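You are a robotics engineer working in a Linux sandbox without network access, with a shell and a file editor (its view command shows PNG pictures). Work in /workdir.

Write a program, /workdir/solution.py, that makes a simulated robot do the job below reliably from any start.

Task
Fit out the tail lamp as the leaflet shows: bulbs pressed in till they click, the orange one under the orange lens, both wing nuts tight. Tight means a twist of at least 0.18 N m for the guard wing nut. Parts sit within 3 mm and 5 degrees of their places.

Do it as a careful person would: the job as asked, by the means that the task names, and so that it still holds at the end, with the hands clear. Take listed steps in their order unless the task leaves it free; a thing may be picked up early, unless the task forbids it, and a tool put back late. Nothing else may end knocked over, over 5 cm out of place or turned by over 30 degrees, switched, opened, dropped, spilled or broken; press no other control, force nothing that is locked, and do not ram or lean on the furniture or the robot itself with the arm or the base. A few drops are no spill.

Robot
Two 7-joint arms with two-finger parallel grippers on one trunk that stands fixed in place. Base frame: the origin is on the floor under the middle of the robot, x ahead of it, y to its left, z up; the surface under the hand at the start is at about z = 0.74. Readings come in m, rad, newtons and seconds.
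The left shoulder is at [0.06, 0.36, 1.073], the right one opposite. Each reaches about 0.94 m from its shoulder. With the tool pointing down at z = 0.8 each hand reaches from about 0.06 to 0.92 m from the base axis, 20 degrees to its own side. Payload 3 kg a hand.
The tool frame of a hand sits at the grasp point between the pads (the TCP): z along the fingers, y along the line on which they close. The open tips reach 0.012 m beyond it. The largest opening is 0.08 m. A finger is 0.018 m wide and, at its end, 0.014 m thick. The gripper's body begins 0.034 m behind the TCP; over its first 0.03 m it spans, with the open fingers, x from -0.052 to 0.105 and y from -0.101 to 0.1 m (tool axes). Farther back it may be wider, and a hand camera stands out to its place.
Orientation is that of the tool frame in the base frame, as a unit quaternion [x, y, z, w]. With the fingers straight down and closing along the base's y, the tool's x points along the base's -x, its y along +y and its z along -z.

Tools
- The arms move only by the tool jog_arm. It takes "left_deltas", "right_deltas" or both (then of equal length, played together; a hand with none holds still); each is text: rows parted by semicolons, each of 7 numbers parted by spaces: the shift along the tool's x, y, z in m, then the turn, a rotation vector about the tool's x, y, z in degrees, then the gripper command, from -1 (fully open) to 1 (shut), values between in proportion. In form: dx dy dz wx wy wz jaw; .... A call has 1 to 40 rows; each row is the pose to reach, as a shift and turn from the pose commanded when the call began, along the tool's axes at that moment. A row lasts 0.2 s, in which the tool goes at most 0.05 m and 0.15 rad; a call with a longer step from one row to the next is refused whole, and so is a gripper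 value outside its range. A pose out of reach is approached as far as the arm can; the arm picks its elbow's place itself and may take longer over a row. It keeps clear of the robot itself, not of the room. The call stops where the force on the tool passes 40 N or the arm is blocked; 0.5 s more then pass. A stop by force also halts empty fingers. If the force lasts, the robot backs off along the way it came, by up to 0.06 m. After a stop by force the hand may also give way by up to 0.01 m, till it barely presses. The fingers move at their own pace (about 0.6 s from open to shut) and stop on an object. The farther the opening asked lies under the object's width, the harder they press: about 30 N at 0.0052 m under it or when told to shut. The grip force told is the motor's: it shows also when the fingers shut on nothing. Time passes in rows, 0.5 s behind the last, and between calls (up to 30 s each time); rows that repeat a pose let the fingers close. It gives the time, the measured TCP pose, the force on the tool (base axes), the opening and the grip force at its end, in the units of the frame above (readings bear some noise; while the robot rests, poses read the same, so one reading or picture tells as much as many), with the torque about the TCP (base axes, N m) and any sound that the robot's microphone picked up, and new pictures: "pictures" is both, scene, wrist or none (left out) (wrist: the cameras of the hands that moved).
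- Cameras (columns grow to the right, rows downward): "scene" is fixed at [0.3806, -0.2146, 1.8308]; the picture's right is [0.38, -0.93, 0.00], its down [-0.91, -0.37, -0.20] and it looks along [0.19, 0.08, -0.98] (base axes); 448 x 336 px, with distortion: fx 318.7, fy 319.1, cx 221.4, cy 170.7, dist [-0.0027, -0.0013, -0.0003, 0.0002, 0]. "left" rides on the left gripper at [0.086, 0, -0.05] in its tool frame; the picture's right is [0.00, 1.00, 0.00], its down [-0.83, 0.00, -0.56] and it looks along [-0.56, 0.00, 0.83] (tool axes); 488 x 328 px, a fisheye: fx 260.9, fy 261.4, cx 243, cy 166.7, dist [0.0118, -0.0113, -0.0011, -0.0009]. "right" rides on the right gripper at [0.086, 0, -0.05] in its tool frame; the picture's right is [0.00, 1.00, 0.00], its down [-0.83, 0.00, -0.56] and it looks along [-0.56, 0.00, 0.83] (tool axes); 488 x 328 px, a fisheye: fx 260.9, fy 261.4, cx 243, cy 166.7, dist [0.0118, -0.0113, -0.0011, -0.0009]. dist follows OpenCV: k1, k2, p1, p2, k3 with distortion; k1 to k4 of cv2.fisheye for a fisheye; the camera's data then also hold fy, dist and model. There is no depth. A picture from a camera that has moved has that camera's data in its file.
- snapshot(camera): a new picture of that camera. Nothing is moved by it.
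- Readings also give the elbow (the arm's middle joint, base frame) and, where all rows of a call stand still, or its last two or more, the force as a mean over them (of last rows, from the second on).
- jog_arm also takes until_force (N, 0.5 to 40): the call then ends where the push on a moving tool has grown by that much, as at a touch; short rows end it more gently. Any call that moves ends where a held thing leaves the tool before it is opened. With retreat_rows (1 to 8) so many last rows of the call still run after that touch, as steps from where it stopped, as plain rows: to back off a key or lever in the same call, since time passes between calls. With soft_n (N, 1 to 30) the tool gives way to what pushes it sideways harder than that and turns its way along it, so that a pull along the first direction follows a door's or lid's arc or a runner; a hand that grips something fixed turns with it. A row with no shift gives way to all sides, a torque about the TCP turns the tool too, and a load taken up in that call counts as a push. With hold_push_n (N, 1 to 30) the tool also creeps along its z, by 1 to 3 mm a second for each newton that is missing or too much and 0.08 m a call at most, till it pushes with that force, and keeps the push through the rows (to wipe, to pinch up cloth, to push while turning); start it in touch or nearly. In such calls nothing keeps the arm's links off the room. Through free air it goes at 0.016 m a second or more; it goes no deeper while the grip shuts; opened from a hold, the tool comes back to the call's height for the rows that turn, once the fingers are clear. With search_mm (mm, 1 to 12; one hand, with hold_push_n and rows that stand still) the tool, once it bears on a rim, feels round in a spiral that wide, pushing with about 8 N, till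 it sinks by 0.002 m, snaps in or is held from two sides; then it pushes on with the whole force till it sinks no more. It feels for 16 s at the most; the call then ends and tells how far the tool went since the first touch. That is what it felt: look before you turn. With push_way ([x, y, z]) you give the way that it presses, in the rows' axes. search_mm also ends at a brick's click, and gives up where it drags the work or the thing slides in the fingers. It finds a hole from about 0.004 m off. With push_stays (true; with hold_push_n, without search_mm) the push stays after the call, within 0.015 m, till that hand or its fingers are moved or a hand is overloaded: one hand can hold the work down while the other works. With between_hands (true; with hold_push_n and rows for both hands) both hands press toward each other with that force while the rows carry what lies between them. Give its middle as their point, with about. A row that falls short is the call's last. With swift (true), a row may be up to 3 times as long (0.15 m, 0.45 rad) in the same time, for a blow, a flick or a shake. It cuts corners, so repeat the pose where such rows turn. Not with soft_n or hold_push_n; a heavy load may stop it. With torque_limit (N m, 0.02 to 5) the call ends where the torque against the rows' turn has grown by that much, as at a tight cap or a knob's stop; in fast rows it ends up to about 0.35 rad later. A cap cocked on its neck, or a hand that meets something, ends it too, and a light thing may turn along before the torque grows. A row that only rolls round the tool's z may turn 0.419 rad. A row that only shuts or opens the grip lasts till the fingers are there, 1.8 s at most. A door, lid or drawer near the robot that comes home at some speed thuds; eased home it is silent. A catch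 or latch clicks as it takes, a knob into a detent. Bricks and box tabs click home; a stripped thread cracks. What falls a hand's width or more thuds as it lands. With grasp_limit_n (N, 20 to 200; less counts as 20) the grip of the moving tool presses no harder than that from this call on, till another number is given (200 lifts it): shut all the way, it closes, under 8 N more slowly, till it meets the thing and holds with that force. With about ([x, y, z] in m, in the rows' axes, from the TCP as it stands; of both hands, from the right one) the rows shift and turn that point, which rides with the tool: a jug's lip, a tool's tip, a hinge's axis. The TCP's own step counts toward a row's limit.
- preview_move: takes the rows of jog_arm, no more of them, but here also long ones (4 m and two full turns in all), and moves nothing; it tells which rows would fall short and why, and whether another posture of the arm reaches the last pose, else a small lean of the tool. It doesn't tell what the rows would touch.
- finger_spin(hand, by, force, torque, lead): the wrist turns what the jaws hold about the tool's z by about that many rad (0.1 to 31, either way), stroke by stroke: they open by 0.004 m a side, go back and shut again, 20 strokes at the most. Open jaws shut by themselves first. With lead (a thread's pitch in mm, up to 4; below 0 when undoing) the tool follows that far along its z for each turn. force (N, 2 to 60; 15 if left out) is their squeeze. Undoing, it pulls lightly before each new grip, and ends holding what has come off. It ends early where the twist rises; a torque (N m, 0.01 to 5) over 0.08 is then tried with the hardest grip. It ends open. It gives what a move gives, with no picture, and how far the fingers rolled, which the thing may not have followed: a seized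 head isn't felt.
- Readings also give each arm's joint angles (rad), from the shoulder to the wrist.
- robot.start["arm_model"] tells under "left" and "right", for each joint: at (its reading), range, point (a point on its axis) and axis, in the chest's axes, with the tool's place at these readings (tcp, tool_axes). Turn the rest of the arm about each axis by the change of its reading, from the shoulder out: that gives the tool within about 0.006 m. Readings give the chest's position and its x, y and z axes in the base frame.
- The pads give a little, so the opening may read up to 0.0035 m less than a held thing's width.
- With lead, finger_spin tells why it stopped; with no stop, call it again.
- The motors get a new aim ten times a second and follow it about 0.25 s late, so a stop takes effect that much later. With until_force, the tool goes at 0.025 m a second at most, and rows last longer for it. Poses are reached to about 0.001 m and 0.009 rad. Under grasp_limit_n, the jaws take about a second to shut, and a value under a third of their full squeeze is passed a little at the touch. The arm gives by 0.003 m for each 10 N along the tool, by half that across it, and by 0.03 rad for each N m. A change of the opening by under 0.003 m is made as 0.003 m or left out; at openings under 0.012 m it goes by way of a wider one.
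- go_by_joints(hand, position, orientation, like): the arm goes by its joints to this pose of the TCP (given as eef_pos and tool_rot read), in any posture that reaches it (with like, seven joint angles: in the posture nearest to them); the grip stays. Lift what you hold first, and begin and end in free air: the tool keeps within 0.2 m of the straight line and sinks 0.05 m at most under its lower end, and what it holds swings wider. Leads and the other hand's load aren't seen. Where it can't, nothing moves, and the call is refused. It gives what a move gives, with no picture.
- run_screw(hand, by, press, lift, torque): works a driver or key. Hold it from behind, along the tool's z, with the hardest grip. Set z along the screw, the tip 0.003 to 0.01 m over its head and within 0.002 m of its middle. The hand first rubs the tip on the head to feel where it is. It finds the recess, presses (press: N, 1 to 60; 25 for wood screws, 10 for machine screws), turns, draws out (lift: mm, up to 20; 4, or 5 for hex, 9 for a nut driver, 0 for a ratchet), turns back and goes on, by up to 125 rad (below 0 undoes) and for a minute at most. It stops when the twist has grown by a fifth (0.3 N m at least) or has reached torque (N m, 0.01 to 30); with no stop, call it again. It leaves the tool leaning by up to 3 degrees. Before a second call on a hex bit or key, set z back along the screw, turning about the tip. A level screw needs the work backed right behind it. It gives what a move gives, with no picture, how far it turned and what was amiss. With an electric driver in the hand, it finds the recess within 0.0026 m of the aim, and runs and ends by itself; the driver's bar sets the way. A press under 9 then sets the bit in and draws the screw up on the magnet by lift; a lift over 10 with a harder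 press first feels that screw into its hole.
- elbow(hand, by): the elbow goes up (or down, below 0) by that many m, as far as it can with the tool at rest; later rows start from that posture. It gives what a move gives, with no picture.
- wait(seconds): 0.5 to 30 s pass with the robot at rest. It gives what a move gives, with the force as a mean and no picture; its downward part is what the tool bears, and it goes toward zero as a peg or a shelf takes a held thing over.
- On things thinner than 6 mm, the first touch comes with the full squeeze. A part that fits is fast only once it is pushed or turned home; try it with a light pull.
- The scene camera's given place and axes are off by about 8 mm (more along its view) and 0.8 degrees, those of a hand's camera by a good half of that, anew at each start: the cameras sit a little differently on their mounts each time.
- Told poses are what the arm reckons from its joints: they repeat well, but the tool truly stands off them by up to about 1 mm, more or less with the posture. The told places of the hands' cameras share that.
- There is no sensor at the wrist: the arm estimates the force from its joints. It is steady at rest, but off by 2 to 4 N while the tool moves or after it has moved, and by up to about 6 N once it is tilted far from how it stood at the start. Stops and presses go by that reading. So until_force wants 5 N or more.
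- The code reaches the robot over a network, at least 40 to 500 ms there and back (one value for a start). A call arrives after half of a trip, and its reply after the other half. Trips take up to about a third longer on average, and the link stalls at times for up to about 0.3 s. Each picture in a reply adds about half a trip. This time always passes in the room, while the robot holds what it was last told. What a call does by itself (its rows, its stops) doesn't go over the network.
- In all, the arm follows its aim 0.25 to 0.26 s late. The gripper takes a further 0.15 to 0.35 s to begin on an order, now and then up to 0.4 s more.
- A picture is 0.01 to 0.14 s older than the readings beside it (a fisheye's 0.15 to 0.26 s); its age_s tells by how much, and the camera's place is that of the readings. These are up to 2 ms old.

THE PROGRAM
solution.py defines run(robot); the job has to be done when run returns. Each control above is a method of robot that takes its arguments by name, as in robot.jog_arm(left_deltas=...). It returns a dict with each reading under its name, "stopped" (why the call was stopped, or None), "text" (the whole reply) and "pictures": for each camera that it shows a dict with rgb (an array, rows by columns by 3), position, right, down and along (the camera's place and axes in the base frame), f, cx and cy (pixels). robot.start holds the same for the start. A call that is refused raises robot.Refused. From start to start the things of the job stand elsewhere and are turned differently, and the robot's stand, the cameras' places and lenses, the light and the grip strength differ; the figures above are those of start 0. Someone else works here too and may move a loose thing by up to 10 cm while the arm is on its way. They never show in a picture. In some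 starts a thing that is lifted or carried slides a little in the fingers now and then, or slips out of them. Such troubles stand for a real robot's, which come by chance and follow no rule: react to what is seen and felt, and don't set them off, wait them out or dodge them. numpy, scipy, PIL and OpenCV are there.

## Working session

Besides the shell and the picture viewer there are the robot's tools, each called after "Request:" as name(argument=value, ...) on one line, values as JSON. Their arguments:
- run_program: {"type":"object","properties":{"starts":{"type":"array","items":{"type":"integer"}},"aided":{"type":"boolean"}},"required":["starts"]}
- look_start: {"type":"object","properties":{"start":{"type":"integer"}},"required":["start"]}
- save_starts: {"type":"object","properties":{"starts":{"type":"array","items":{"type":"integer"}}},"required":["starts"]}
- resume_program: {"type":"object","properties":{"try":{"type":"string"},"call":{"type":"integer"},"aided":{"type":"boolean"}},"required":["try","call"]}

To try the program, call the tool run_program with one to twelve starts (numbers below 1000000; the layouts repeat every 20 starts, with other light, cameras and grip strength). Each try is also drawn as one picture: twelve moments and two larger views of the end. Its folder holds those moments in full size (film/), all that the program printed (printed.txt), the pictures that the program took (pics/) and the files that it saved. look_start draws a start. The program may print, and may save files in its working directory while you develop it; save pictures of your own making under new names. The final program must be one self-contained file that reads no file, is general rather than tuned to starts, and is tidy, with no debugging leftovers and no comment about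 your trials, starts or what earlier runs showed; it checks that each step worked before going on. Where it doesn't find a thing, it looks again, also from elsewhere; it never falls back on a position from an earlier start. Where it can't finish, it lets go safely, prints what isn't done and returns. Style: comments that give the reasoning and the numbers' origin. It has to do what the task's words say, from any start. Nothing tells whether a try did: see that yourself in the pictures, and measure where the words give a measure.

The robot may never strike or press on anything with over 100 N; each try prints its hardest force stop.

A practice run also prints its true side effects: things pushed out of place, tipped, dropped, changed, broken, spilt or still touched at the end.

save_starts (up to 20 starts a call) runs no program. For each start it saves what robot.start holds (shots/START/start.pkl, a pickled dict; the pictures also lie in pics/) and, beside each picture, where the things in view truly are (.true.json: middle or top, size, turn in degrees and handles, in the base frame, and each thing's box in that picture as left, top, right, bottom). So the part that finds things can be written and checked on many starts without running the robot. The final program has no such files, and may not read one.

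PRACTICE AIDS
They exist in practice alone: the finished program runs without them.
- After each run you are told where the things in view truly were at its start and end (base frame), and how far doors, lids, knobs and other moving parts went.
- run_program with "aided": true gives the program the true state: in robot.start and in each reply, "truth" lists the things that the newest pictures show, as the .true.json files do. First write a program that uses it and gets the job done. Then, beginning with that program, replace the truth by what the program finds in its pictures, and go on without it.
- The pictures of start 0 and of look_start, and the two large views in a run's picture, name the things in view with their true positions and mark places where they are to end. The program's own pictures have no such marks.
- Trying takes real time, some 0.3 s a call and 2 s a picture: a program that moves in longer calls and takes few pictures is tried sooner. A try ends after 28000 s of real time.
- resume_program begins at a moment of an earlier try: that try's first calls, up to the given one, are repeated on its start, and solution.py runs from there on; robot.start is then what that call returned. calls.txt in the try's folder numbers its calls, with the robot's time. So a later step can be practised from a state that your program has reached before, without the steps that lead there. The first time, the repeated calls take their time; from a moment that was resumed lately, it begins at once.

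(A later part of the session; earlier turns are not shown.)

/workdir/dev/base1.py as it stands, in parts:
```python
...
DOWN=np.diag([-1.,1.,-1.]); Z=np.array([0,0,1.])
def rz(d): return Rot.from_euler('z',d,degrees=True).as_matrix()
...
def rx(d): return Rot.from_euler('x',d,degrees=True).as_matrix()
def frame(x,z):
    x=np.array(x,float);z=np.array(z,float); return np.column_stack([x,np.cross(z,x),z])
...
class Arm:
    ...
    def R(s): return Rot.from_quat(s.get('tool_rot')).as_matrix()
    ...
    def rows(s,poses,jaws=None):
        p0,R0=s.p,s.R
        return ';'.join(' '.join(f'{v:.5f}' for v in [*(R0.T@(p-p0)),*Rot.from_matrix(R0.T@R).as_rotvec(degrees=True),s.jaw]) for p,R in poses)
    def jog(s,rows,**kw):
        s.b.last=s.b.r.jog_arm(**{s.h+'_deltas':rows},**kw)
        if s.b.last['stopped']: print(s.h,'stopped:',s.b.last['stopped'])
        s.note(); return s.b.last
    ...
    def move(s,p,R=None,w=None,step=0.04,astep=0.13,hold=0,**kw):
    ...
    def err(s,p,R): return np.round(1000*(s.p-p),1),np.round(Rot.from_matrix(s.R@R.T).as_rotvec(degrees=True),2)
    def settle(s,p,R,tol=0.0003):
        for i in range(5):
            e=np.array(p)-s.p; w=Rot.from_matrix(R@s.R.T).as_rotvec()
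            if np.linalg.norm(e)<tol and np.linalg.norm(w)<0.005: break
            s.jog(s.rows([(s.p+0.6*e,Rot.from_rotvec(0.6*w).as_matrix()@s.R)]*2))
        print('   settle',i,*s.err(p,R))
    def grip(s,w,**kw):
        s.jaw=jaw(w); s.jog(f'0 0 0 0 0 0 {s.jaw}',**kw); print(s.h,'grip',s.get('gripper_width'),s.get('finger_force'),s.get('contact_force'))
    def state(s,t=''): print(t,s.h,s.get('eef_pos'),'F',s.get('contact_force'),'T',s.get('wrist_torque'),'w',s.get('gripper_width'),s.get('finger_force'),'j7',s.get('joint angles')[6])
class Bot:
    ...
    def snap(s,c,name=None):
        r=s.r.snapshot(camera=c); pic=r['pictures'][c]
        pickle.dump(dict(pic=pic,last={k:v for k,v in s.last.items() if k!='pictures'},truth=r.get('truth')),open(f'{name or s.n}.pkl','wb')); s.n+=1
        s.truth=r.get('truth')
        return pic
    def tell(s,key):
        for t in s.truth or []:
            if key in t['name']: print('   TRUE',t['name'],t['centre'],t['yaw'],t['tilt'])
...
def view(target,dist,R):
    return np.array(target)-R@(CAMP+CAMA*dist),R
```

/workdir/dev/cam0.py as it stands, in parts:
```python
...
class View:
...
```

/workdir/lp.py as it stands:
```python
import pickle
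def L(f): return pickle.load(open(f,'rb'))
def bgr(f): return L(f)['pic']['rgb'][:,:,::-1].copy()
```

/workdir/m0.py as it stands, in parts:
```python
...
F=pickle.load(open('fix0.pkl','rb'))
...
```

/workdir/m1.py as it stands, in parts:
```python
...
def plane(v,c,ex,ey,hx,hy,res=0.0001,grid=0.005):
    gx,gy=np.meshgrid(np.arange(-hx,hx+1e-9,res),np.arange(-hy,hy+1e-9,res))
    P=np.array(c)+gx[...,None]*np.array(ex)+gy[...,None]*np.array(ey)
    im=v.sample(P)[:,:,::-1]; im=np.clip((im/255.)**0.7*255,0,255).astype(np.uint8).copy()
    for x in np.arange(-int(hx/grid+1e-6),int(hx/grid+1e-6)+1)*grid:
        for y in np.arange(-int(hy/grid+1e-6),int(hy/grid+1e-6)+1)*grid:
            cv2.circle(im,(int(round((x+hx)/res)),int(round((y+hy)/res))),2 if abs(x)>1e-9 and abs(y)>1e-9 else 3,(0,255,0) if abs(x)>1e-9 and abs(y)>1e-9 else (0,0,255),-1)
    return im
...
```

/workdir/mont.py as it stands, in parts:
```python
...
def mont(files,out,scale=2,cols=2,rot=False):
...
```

View /workdir/v/m.png

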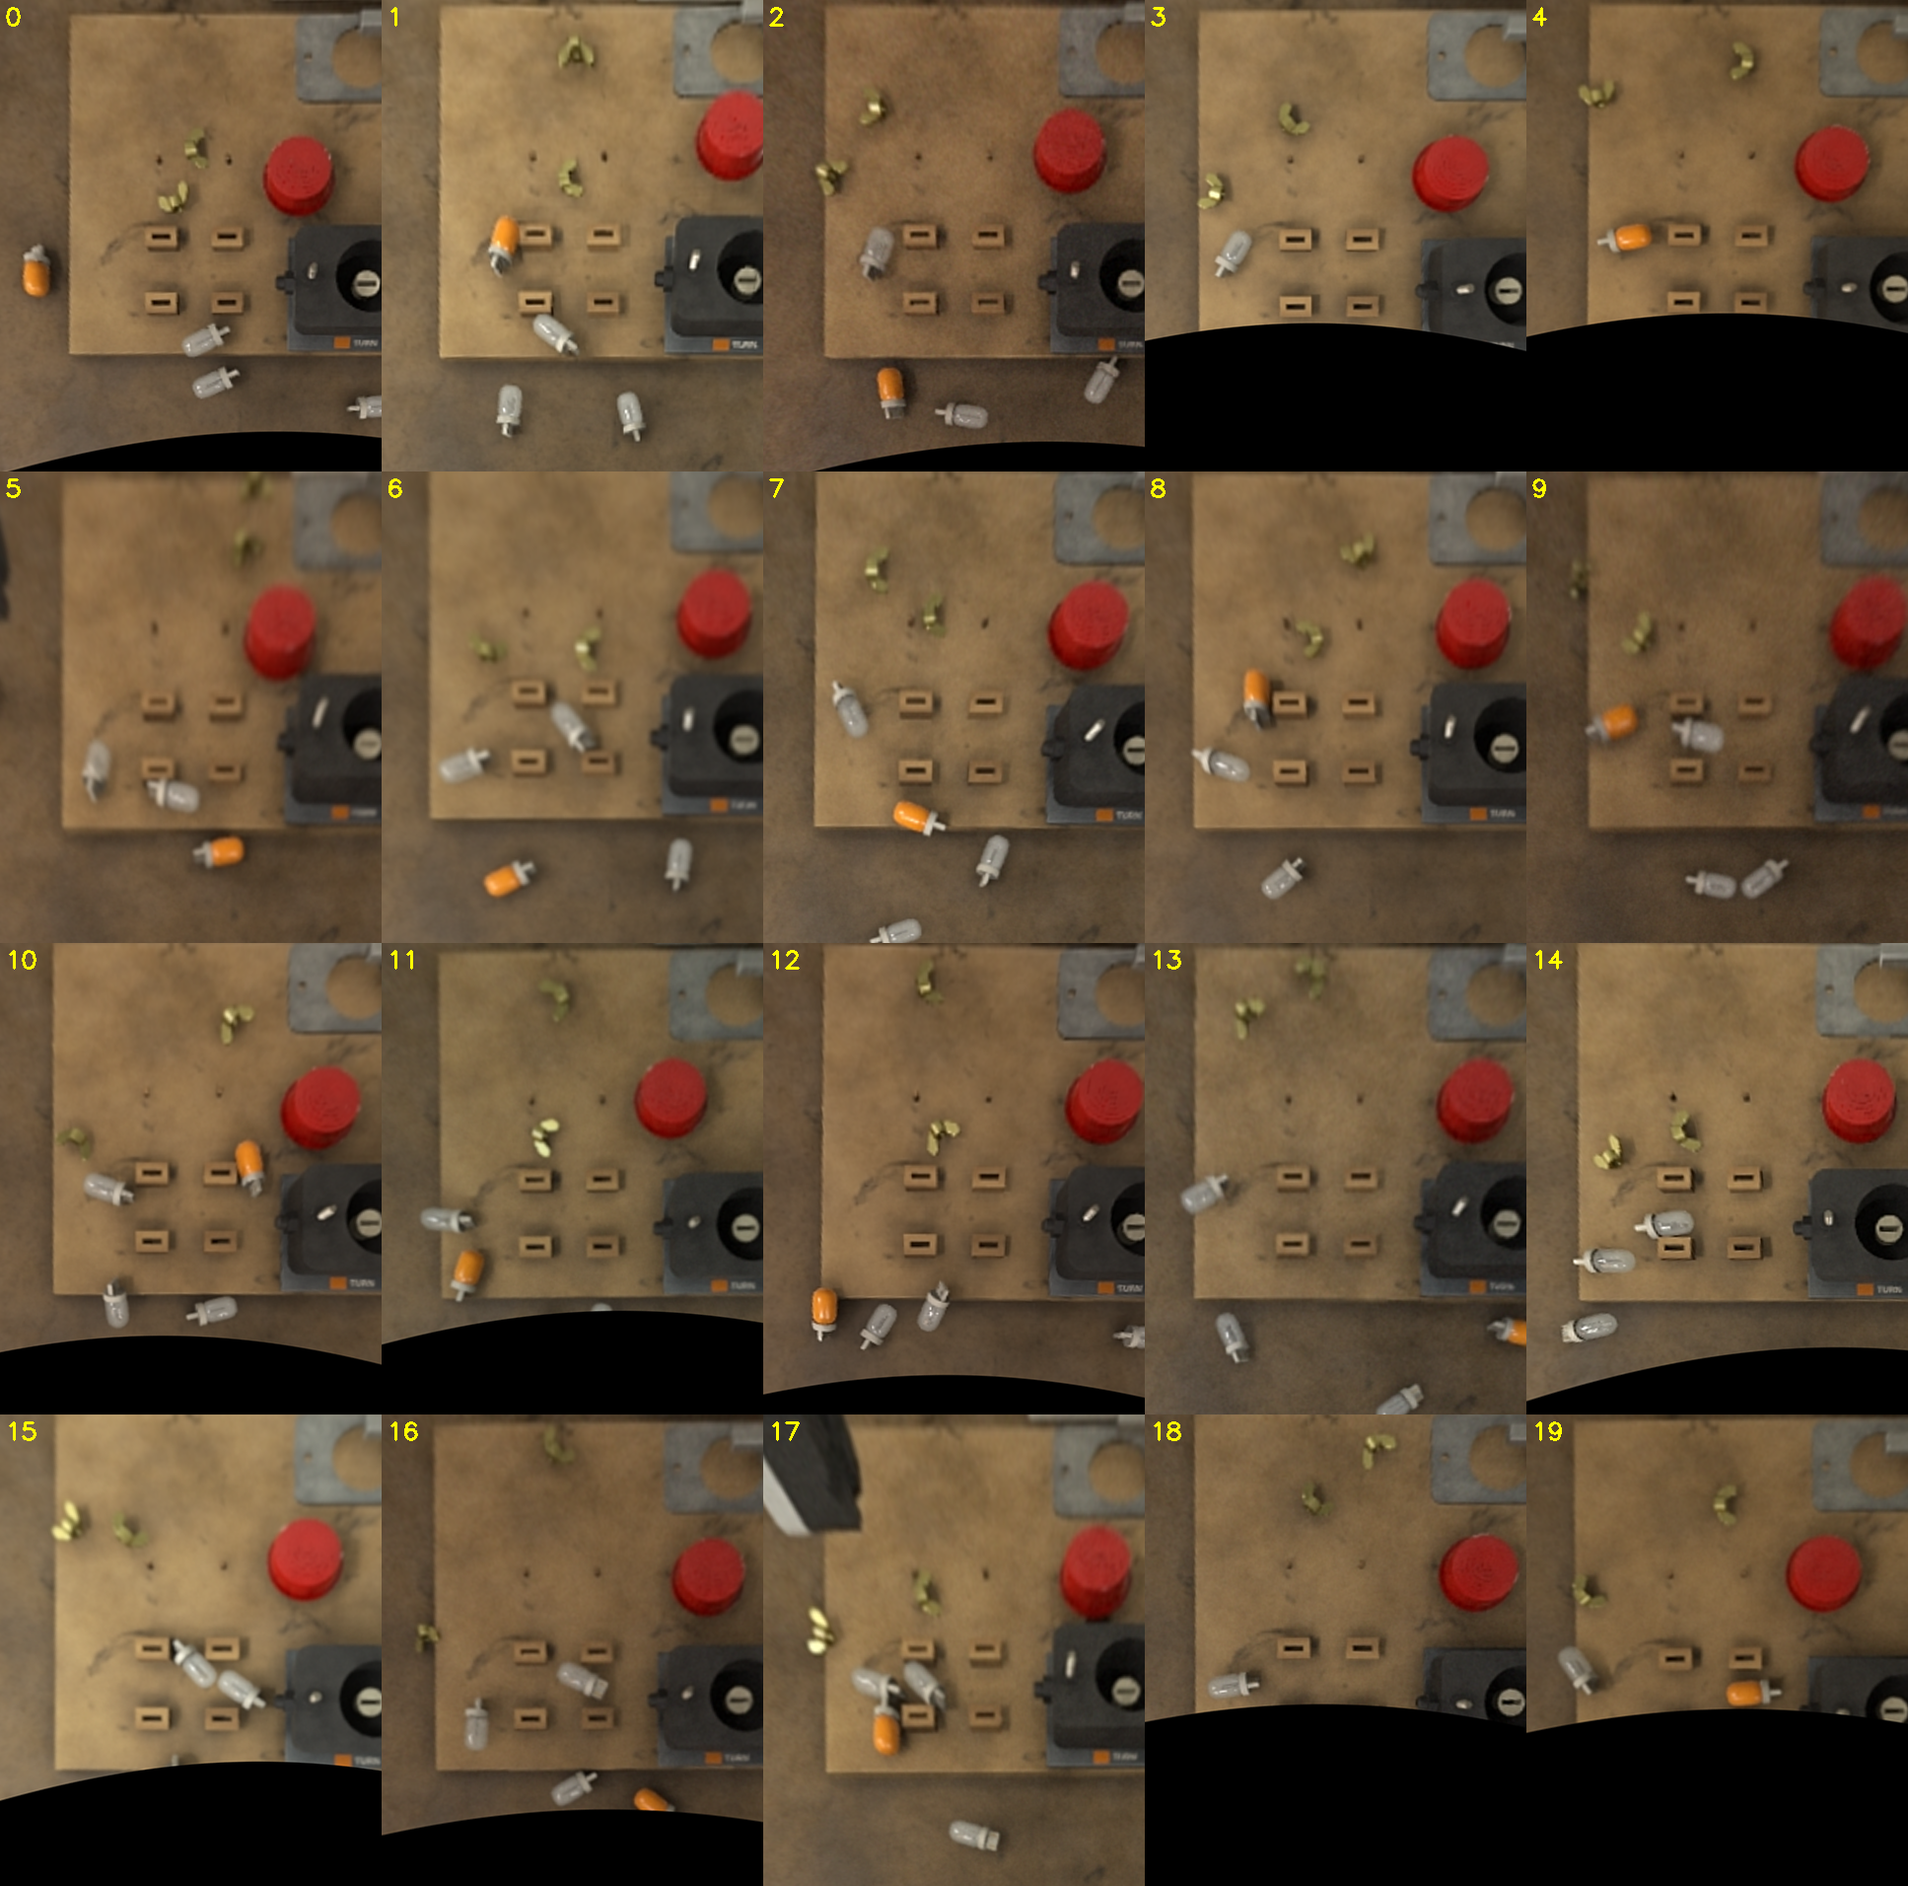

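```bash
cd /workdir; cat dev/base1.py > solution.py; cat >> solution.py <<'E'
def run(robot):
    b=Bot(robot); L,R=b.L,b.Rt
    # outline of the left hand
    L.move([0.5,0.15,1.0],DOWN,w=0.026)
    Rv=frame([0,-0.5625,-0.8268],[0,0.8268,-0.5625])
    Rv=rx(25)@rz(90)@DOWN
    Rv=rx(45)@rz(90)@DOWN
    R.move(*view([0.5,0.15,1.02],0.30,Rv),hold=2); b.snap('right','h0')
    L.move([0.5,0.15,1.0],rz(-90)@DOWN,hold=2); R.move([0.5,-0.07,1.09],Rv,hold=2); b.snap('right','h1')
    L.move([0.5,0.15,1.0],rz(90)@DOWN,hold=2); R.move([0.5,0.03,1.075],Rv,hold=2); b.snap('right','h2')
    R.move([0.5,-0.2,1.05],DOWN)
    # fine positioning by backing off
    for p in ([0.55,-0.2,0.95],[0.6,-0.05,0.9],[0.62,0.0,0.88]):
        p=np.array(p); L.move([0.5,0.3,1.0],DOWN); R.move(p,DOWN); print('first',R.err(p,DOWN))
        for i in range(4):
            R.jog(R.rows([(p+Z*0.006,DOWN),(p+Z*0.003,DOWN),(p,DOWN)])); print('  again',R.err(p,DOWN))
    R.move([0.5,-0.2,1.05],DOWN)
    c=np.array([0.624,0.402,0.75]); a=np.array([np.cos(np.radians(178)),np.sin(np.radians(178)),0])
    G=frame(-a,-Z); g=c-a*0.006+Z*0.006
    L.move(g+Z*0.1,G,w=0.028); L.move(g+Z*0.05,G); L.settle(g+Z*0.05,G); L.state(); b.snap('left')
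    L.move(g,G,step=0.015,until_force=10); L.state(); b.snap('left')
    L.grip(0,grasp_limit_n=25)
    L.move(g+Z*0.15,G); L.state(); b.snap('left'); b.tell('bulb')
    C=np.array([0.5,0.0,1.0]); s=np.sqrt(.5)
    RL=frame([0,s,-s],[0,-s,-s]); RR=frame([0,-s,-s],[0,s,-s])
    L.move(C,RL); L.settle(C,RL); b.snap('left'); b.tell('bulb')
    q=C+RL[:,2]*0.006-RR[:,2]*0.0225
    R.move(q-RR[:,2]*0.05,RR,w=0.036); R.settle(q-RR[:,2]*0.05,RR); b.snap('right')
    R.move(q,RR,step=0.005,until_force=8); R.state(); R.settle(q,RR); b.snap('right'); b.snap('left')
    R.grip(0,grasp_limit_n=40); L.state(); b.snap('right'); b.snap('left'); b.tell('bulb')
    L.grip(0.05); R.state(); b.snap('left'); b.tell('bulb')
    L.move(C+RL[:,0]*0.03-RL[:,2]*0.03,RL); b.snap('right')
    tip=q+RR[:,2]*0.0395
    for ang in (-20,-45):
        Rv=rx(ang)@RL
        L.move(*view(tip,0.085,Rv),w=0.08,hold=2,until_force=8); b.snap('left'); L.state()
E
```

```text
(no output)
```

Request:
run_program(starts=[0], aided=true)

```text
start 0: the program ran to its end; ended at 108 s after 76 calls; force stops 0; side effects: lamp bulb0 is still touched; picture: runs/006_start0/film.png
truly, at the start (base frame, m): lamp guard middle [0.82, -0.03, 0.771], turned -90.0 degrees; reflector bowl middle [0.64, -0.378, 0.763], turned 157.0 degrees; orange lens middle [0.703, -0.076, 0.767], turned -7.0 degrees; reflector bowl middle [0.543, -0.421, 0.761], turned -39.0 degrees; red lens middle [0.703, 0.155, 0.767], turned 168.0 degrees; reflector bowl middle [0.759, -0.262, 0.763], turned 90.0 degrees; red lens middle [0.715, -0.18, 0.767], turned -90.0 degrees; reflector bowl middle [0.764, -0.407, 0.763], turned 115.0 degrees; white lens middle [0.715, 0.02, 0.767], turned -90.0 degrees; orange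 bulb middle [0.624, 0.402, 0.75], turned 88.0 degrees; clear bulb middle [0.496, 0.086, 0.75], turned -85.0 degrees; clear bulb middle [0.557, 0.239, 0.762], turned -154.0 degrees; clear bulb middle [0.519, 0.232, 0.75], turned 114.0 degrees; guard wing nut middle [0.686, 0.269, 0.759], turned 113.0 degrees; guard wing nut middle [0.732, 0.249, 0.759], turned 8.0 degrees; tail lamp housing middle [0.599, -0.024, 0.782], turned -90.0 degrees
truly, at the end (base frame, m): lamp guard middle [0.82, -0.03, 0.771], turned -90.0 degrees; reflector bowl middle [0.64, -0.378, 0.763], turned 157.0 degrees; orange lens middle [0.703, -0.076, 0.767], turned -7.0 degrees; reflector bowl middle [0.543, -0.421, 0.761], turned -39.0 degrees; red lens middle [0.703, 0.155, 0.767], turned 168.0 degrees; reflector bowl middle [0.759, -0.262, 0.763], turned 90.0 degrees; red lens middle [0.715, -0.18, 0.767], turned -90.0 degrees; reflector bowl middle [0.764, -0.407, 0.763], turned 115.0 degrees; white lens middle [0.715, 0.02, 0.767], turned -90.0 degrees; orange bulb middle [0.5, -0.007, 0.999], turned -155.0 degrees; clear bulb middle [0.496, 0.086, 0.75], turned -85.0 degrees; clear bulb middle [0.557, 0.239, 0.762], turned -154.0 degrees; clear bulb middle [0.519, 0.232, 0.75], turned 114.0 degrees; guard wing nut middle [0.686, 0.269, 0.759], turned 113.0 degrees; guard wing nut middle [0.732, 0.249, 0.759], turned 8.0 degrees; tail lamp housing middle [0.599, -0.024, 0.782], turned -90.0 degrees
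.4,  0.3,  0.4]), array([-0.11,  0.23, -0.23]))
  again (array([ 0.4, -0.5,  0. ]), array([ 0.11, -0.23,  0.34]))
  again (array([ 0.2,  0.4, -0.1]), array([-0.11,  0.23,  0.34]))
  again (array([0. , 0.2, 0.3]), array([ 0.11, -0.23, -0.23]))
  again (array([-0.3, -0.4, -0.2]), array([-0.11,  0.23, -0.23]))
first (array([-0.1, -0.1,  0.5]), array([-0.11,  0.23,  0.23]))
  again (array([ 0. ,  0.2, -0.7]), array([ 0.23, -0.34, -0.23]))
  again (array([0.1, 0.3, 0.1]), array([0.  , 0.11, 0.34]))
  again (array([0. , 0.1, 0.3]), array([ 0.  ,  0.11, -0.23]))
  again (array([-0.1, -0.4,  0. ]), array([ 0.11, -0.23,  0.11]))
   settle 4 [ 0.1 -0.3 -0.3] [ 0.22 -0.35  0.05]
 left [0.6301, 0.4015, 0.8057] F [1.4, 0.8, -1.0] T [-0.07, 0.03, -0.04] w 0.0288 0.0 j7 -3.236
 left [0.6291, 0.4015, 0.7558] F [1.2, 0.8, 1.6] T [0.12, -0.02, -0.09] w 0.0288 0.1 j7 -3.266
left grip 0.0192 23.4 [1.2, 0.7, 1.5]
 left [0.6301, 0.4019, 0.9062] F [0.9, 2.3, -0.8] T [-0.36, 0.2, 0.02] w 0.0192 23.4 j7 -3.236
   TRUE orange bulb [0.625, 0.402, 0.9] 88.0 90
   TRUE clear bulb [0.496, 0.086, 0.75] -85.0 90
   TRUE clear bulb [0.557, 0.239, 0.762] -154.0 90
   TRUE clear bulb [0.519, 0.232, 0.75] 114.0 90
   settle 4 [-0.1  0.2  0. ] [-0.15  0.01 -0.18]
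   TRUE orange bulb [0.5, -0.008, 0.999] -155.0 45
   TRUE clear bulb [0.496, 0.086, 0.75] -85.0 90
   TRUE clear bulb [0.557, 0.239, 0.762] -154.0 90
   TRUE clear bulb [0.519, 0.232, 0.75] 114.0 90
   settle 4 [ 0.1 -0.1 -0. ] [ 0.08  0.06 -0.15]
 right [0.4993, -0.02, 1.0117] F [-0.8, -0.3, 0.1] T [0.06, -0.26, -0.01] w 0.0364 0.0 j7 -1.93
   settle 4 [0.2 0.8 0.2] [-0.18 -0.04 -0.11]
right grip 0.0188 29.9 [-2.0, 0.1, -0.2]
 left [0.4999, 0.0005, 1.0001] F [0.0, 1.7, -1.0] T [0.05, 0.02, 0.01] w 0.0192 23.6 j7 -1.937
   TRUE orange bulb [0.5, -0.008, 0.999] -155.0 45
   TRUE clear bulb [0.496, 0.086, 0.75] -85.0 90
   TRUE clear bulb [0.557, 0.239, 0.762] -154.0 90
   TRUE clear bulb [0.519, 0.232, 0.75] 114.0 90
left grip 0.0504 0.1 [-0.2, 1.1, -0.9]
 right [0.5001, -0.0196, 1.0117] F [-1.8, 1.4, -0.6] T [0.02, -0.26, -0.08] w 0.0188 29.9 j7 -1.927
   TRUE orange bulb [0.5, -0.007, 0.999] -155.0 45
   TRUE clear bulb [0.496, 0.086, 0.75] -85.0 90
   TRUE clear bulb [0.557, 0.239, 0.762] -154.0 90
   TRUE clear bulb [0.519, 0.232, 0.75] 114.0 90
 left [0.5005, 0.0099, 1.0265] F [-1.9, 1.5, -1.8] T [-0.27, -0.03, 0.01] w 0.08 0.1 j7 -2.271
 left [0.5003, 0.028, 1.0222] F [-2.6, 0.9, -0.4] T [-0.11, 0.1, 0.38] w 0.08 0.1 j7 -2.595
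```

```bash
cd /workdir; python3 -c "
from lp import *; from mont import mont
mont([bgr(f'runs/006_start0/{i}.pkl') for i in (4,6,8,9,12,13,14,15,'h0')],'v/m.png',1.3,3,True)"
cat > m3.py <<'E'
from m1 import *
def V6(n,h): d=L(f'runs/006_start0/{n}.pkl'); return View(d['pic'],F[h]),d['last']
ims=[]
for n,ax,off in (('h0',0,0),('h1',1,0),('h2',1,0)):
    v,l=V6(n,'right'); p=np.array(l['left_eef_pos']); R=Rot.from_quat(l['left_tool_rot']).as_matrix()
    ims.append(plane(v,p-R[:,2]*0.05,R[:,ax],R[:,2],0.12,0.08,0.00025,0.01))
mont(ims,'v/m1.png',1,2)
E
python3 m3.py
```

```text
(no output)
```

View /workdir/v/m.png

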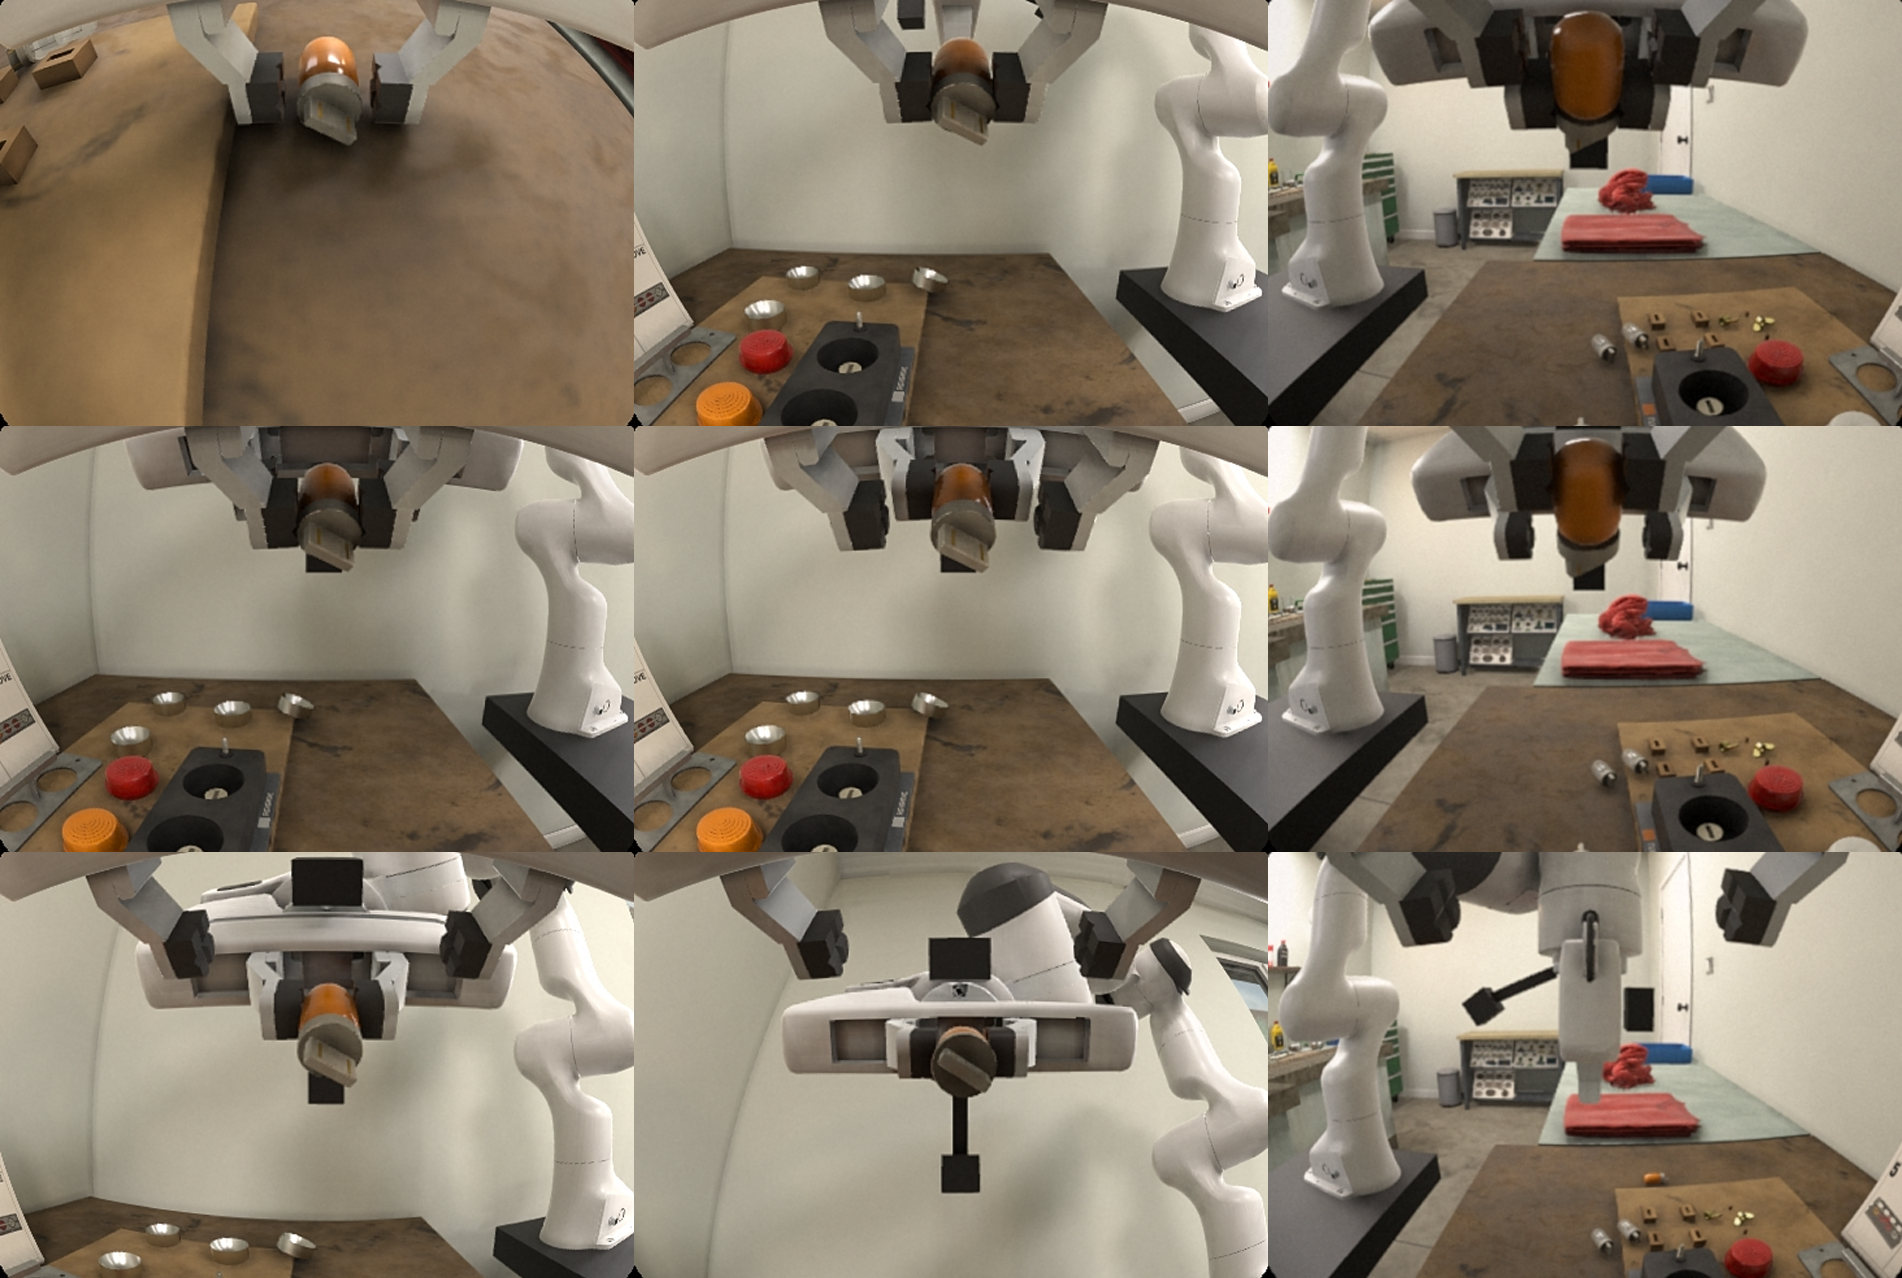

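View /workdir/v/m1.png

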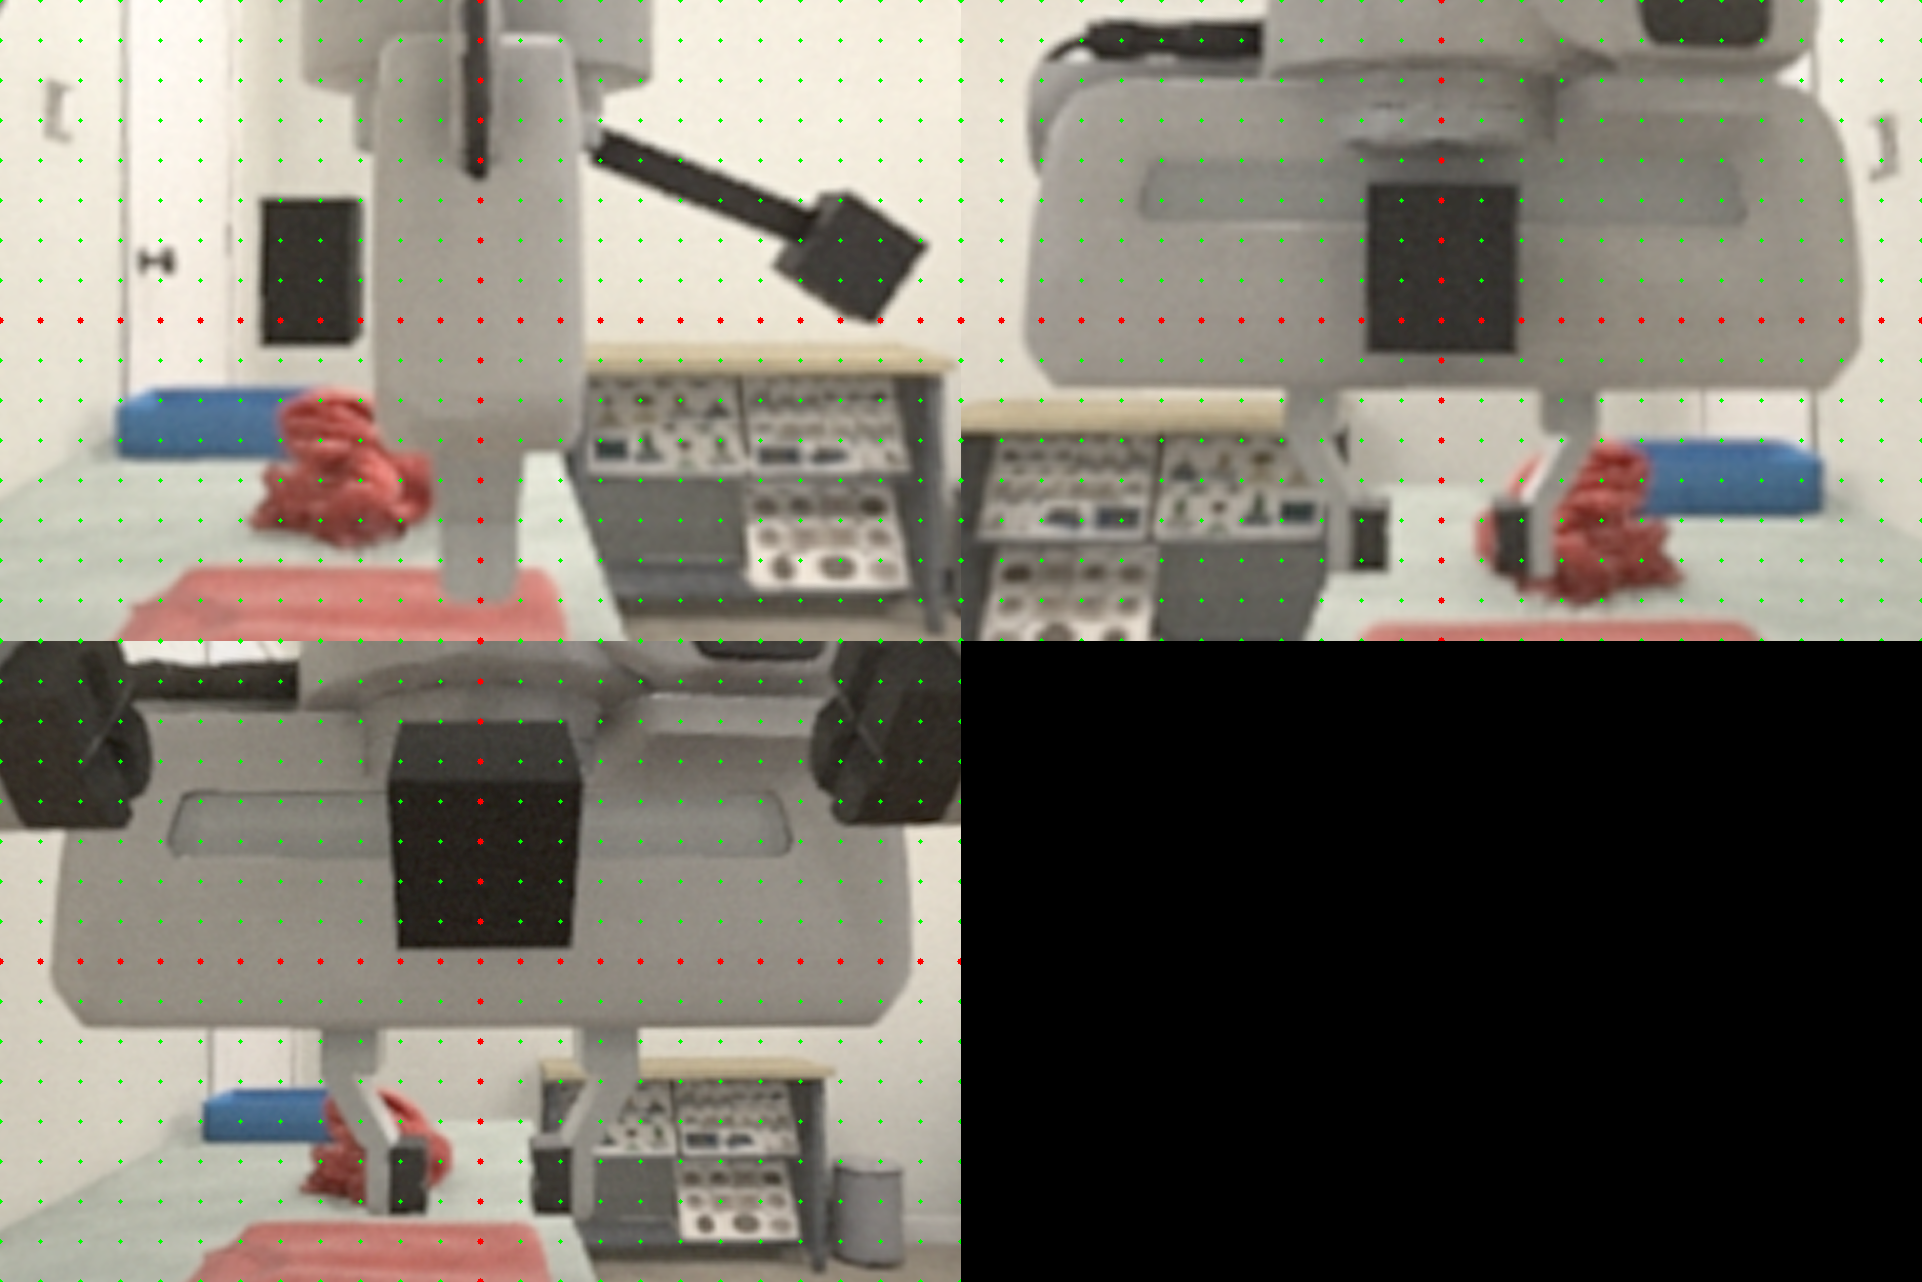

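```bash
cd /workdir; cat > m4.py <<'E'
from m1 import *
def V6(n,h): d=L(f'runs/006_start0/{n}.pkl'); return View(d['pic'],F[h]),d['last']
ims=[]
for n in (15,14,12):
    v,l=V6(n,'left'); p=np.array(l['right_eef_pos']); R=Rot.from_quat(l['right_tool_rot']).as_matrix()
    for z in (0.029,0.0395):
        ims.append(plane(v,p+R[:,2]*z,R[:,1],R[:,0],0.015,0.015,0.00006,0.005))
v,l=V6(13,'right'); p=np.array(l['right_eef_pos']); R=Rot.from_quat(l['right_tool_rot']).as_matrix()
ims.append(plane(v,p+R[:,2]*0.015,R[:,1],R[:,2],0.025,0.025,0.0001,0.005))
mont(ims,'v/m1.png',1,4)
E
python3 m4.py
```

```text
(no output)
```

View /workdir/v/m1.png

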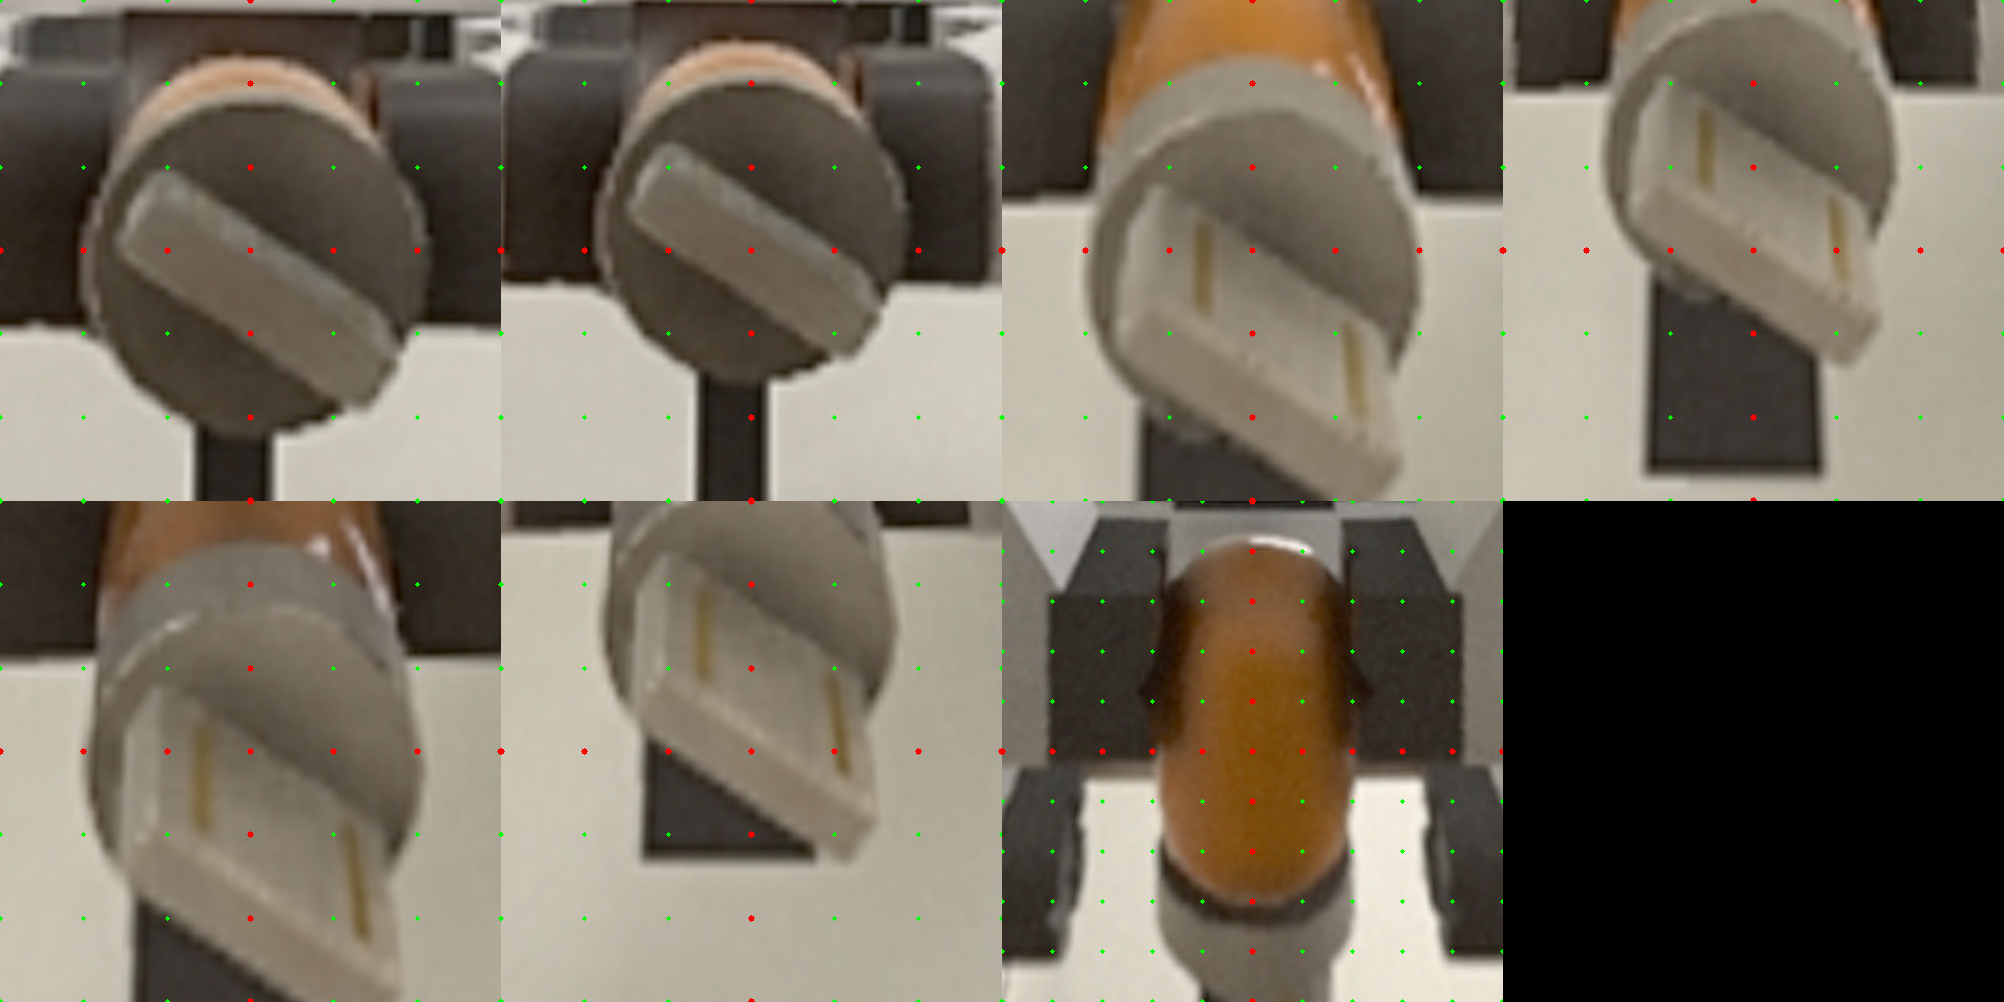

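```bash
cd /workdir; tail -3 runs/006_start0/calls.txt; cat dev/base1.py > solution.py; cat >> solution.py <<'E'
def run(robot):
    b=Bot(robot); L,R=b.L,b.Rt; R.jaw=1
    L.move([0.5,0.3,1.05],DOWN)
    S=np.array([0.6033,-0.0296+0.126,0.7736]); G=rz(-33)@DOWN
    R.move(S+Z*0.1,G)
    for dx,dy,dyaw in ((0.003,0,0),(0.0012,0,0),(-0.0012,0,0),(0,0.0012,0),(0,0,6),(0,0,0)):
        p=S+[dx,dy,0.040]; Gy=rz(dyaw)@G
        R.move(p+Z*0.004,Gy,step=0.02); R.settle(p+Z*0.004,Gy); R.state('above')
        R.move(p-Z*0.005,Gy,step=0.001,until_force=6); R.state(f'touch {dx} {dy} {dyaw}'); print(R.err(p,Gy))
        b.snap('right'); b.tell('orange bulb')
        if R.p[2]<p[2]-0.003: break
    R.jog('0 0 0 0 0 0 1;'*9+'0 0 0 0 0 0 1',hold_push_n=15,search_mm=3); print(b.last['text'])
    b.snap('right'); b.tell('orange bulb')
    R.jog('0 0 0 0 0 0 1;'*9+'0 0 0 0 0 0 1',hold_push_n=28); print(b.last['text'])
    b.snap('right'); b.tell('orange bulb'); print([k for k in b.last])
    R.grip(0.026); R.move(R.p+Z*0.06); b.snap('right'); b.tell('orange bulb')
E
```

```text
74 105.7 s snapshot
75 107.6 s jog_arm
76 107.8 s snapshot
```

Request:
resume_program(try="runs/006_start0", call=76, aided=true)

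```text
start 0: the program ran to its end; ended at 156 s after 31 calls; force stops 0; side effects: none; picture: runs/007_start0/film.png
truly, at the start (base frame, m): lamp guard middle [0.82, -0.03, 0.771], turned -90.0 degrees; reflector bowl middle [0.64, -0.378, 0.763], turned 157.0 degrees; orange lens middle [0.703, -0.076, 0.767], turned -7.0 degrees; reflector bowl middle [0.543, -0.421, 0.761], turned -39.0 degrees; red lens middle [0.703, 0.155, 0.767], turned 168.0 degrees; reflector bowl middle [0.759, -0.262, 0.763], turned 90.0 degrees; red lens middle [0.715, -0.18, 0.767], turned -90.0 degrees; reflector bowl middle [0.764, -0.407, 0.763], turned 115.0 degrees; white lens middle [0.715, 0.02, 0.767], turned -90.0 degrees; orange bulb middle [0.624, 0.402, 0.75], turned 88.0 degrees; clear bulb middle [0.496, 0.086, 0.75], turned -85.0 degrees; clear bulb middle [0.557, 0.239, 0.762], turned -154.0 degrees; clear bulb middle [0.519, 0.232, 0.75], turned 114.0 degrees; guard wing nut middle [0.686, 0.269, 0.759], turned 113.0 degrees; guard wing nut middle [0.732, 0.249, 0.759], turned 8.0 degrees; tail lamp housing middle [0.599, -0.024, 0.782], turned -90.0 degrees
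truly, at the end (base frame, m): lamp guard middle [0.82, -0.03, 0.771], turned -90.0 degrees; reflector bowl middle [0.64, -0.378, 0.763], turned 157.0 degrees; orange lens middle [0.703, -0.076, 0.767], turned -7.0 degrees; reflector bowl middle [0.543, -0.421, 0.761], turned -39.0 degrees; red lens middle [0.703, 0.155, 0.767], turned 168.0 degrees; reflector bowl middle [0.759, -0.262, 0.763], turned 90.0 degrees; red lens middle [0.715, -0.18, 0.767], turned -90.0 degrees; reflector bowl middle [0.764, -0.407, 0.763], turned 115.0 degrees; white lens middle [0.715, 0.02, 0.767], turned -90.0 degrees; orange bulb middle [0.603, 0.096, 0.787], turned 90.0 degrees; clear bulb middle [0.496, 0.086, 0.75], turned -85.0 degrees; clear bulb middle [0.557, 0.239, 0.762], turned -154.0 degrees; clear bulb middle [0.519, 0.232, 0.75], turned 114.0 degrees; guard wing nut middle [0.686, 0.269, 0.759], turned 113.0 degrees; guard wing nut middle [0.732, 0.249, 0.759], turned 8.0 degrees; tail lamp housing middle [0.599, -0.024, 0.782], turned -90.0 degrees
.12, 0.09, -0.17]
left_gripper_width: 0.08
left_finger_force: 0.2
left_joint angles: [-0.305, -0.312, 0.422, 2.435, 0.152, 1.0, 0.012]
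left_elbow: [0.046, 0.3201, 1.3971]
right_eef_pos: [0.6034, 0.0957, 0.8052]
right_tool_rot: [0.288, 0.957, 0.011, 0.001]
right_contact_force: [-1.3, 0.7, 2.3]
right_mean force: [-0.49, -0.57, 8.29]
right_wrist_torque: [-0.12, -0.18, 0.07]
right_gripper_width: 0.0188
right_finger_force: 29.9
right_joint angles: [1.051, 0.892, -0.436, 1.515, 0.48, 0.822, 1.016]
right_elbow: [0.2359, -0.1231, 1.2131]
right joints allow a turn about the tool's z of: [1.222, -5.236]
the right tool went since the first touch: [0.0004, -0.0011, 0.0]
chest position: [-0.0, -0.0001, 1.0731]
chest axes: [[1.0, 0.0, 0.0], [0.0, 1.0, 0.0], [0.0, 0.0, 1.0]]
stopped in row 10 (right hand): it sank and bears again, or is held from two sides; the commanded pose is now the measured one
   TRUE orange bulb [0.603, 0.096, 0.788] 90.0 1
time: 152.8
left_eef_pos: [0.4994, 0.2997, 1.0509]
left_tool_rot: [0.003, 1.0, 0.0, 0.0]
left_contact_force: [-0.4, 0.9, -1.0]
left_mean force: [-0.5, 0.95, -0.96]
left_wrist_torque: [0.13, 0.1, -0.17]
left_gripper_width: 0.08
left_finger_force: 0.1
left_joint angles: [-0.305, -0.312, 0.422, 2.435, 0.152, 1.0, 0.012]
left_elbow: [0.046, 0.3201, 1.3971]
right_eef_pos: [0.6038, 0.0959, 0.8031]
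right_tool_rot: [0.288, 0.957, 0.011, 0.001]
right_contact_force: [-11.3, -7.0, 27.8]
right_mean force: [-9.96, -6.01, 24.32]
right_wrist_torque: [-0.39, 0.04, 0.06]
right_gripper_width: 0.0188
right_finger_force: 30.1
right_joint angles: [1.047, 0.899, -0.433, 1.508, 0.48, 0.819, 1.018]
right_elbow: [0.237, -0.1231, 1.2111]
right joints allow a turn about the tool's z of: [1.222, -5.236]
chest position: [-0.0008, -0.0004, 1.0731]
chest axes: [[1.0, 0.0, 0.0008], [0.0, 1.0, 0.0003], [-0.0008, -0.0003, 1.0]]
heard: snap
   TRUE orange bulb [0.603, 0.096, 0.787] 90.0 1
['stopped', 'text', 'time', 'left_eef_pos', 'left_tool_rot', 'left_contact_force', 'left_mean force', 'left_wrist_torque', 'left_gripper_width', 'left_finger_force', 'left_joint angles', 'left_elbow', 'right_eef_pos', 'right_tool_rot', 'right_contact_force', 'right_mean force', 'right_wrist_torque', 'right_gripper_width', 'right_finger_force', 'right_joint angles', 'right_elbow', "right joints allow a turn about the tool's z of", 'chest position', 'chest axes', 'heard', 'truth', 'pictures']
right grip 0.0256 0.0 [-1.0, 1.3, 0.6]
   TRUE orange bulb [0.603, 0.096, 0.787] 90.0 0
```

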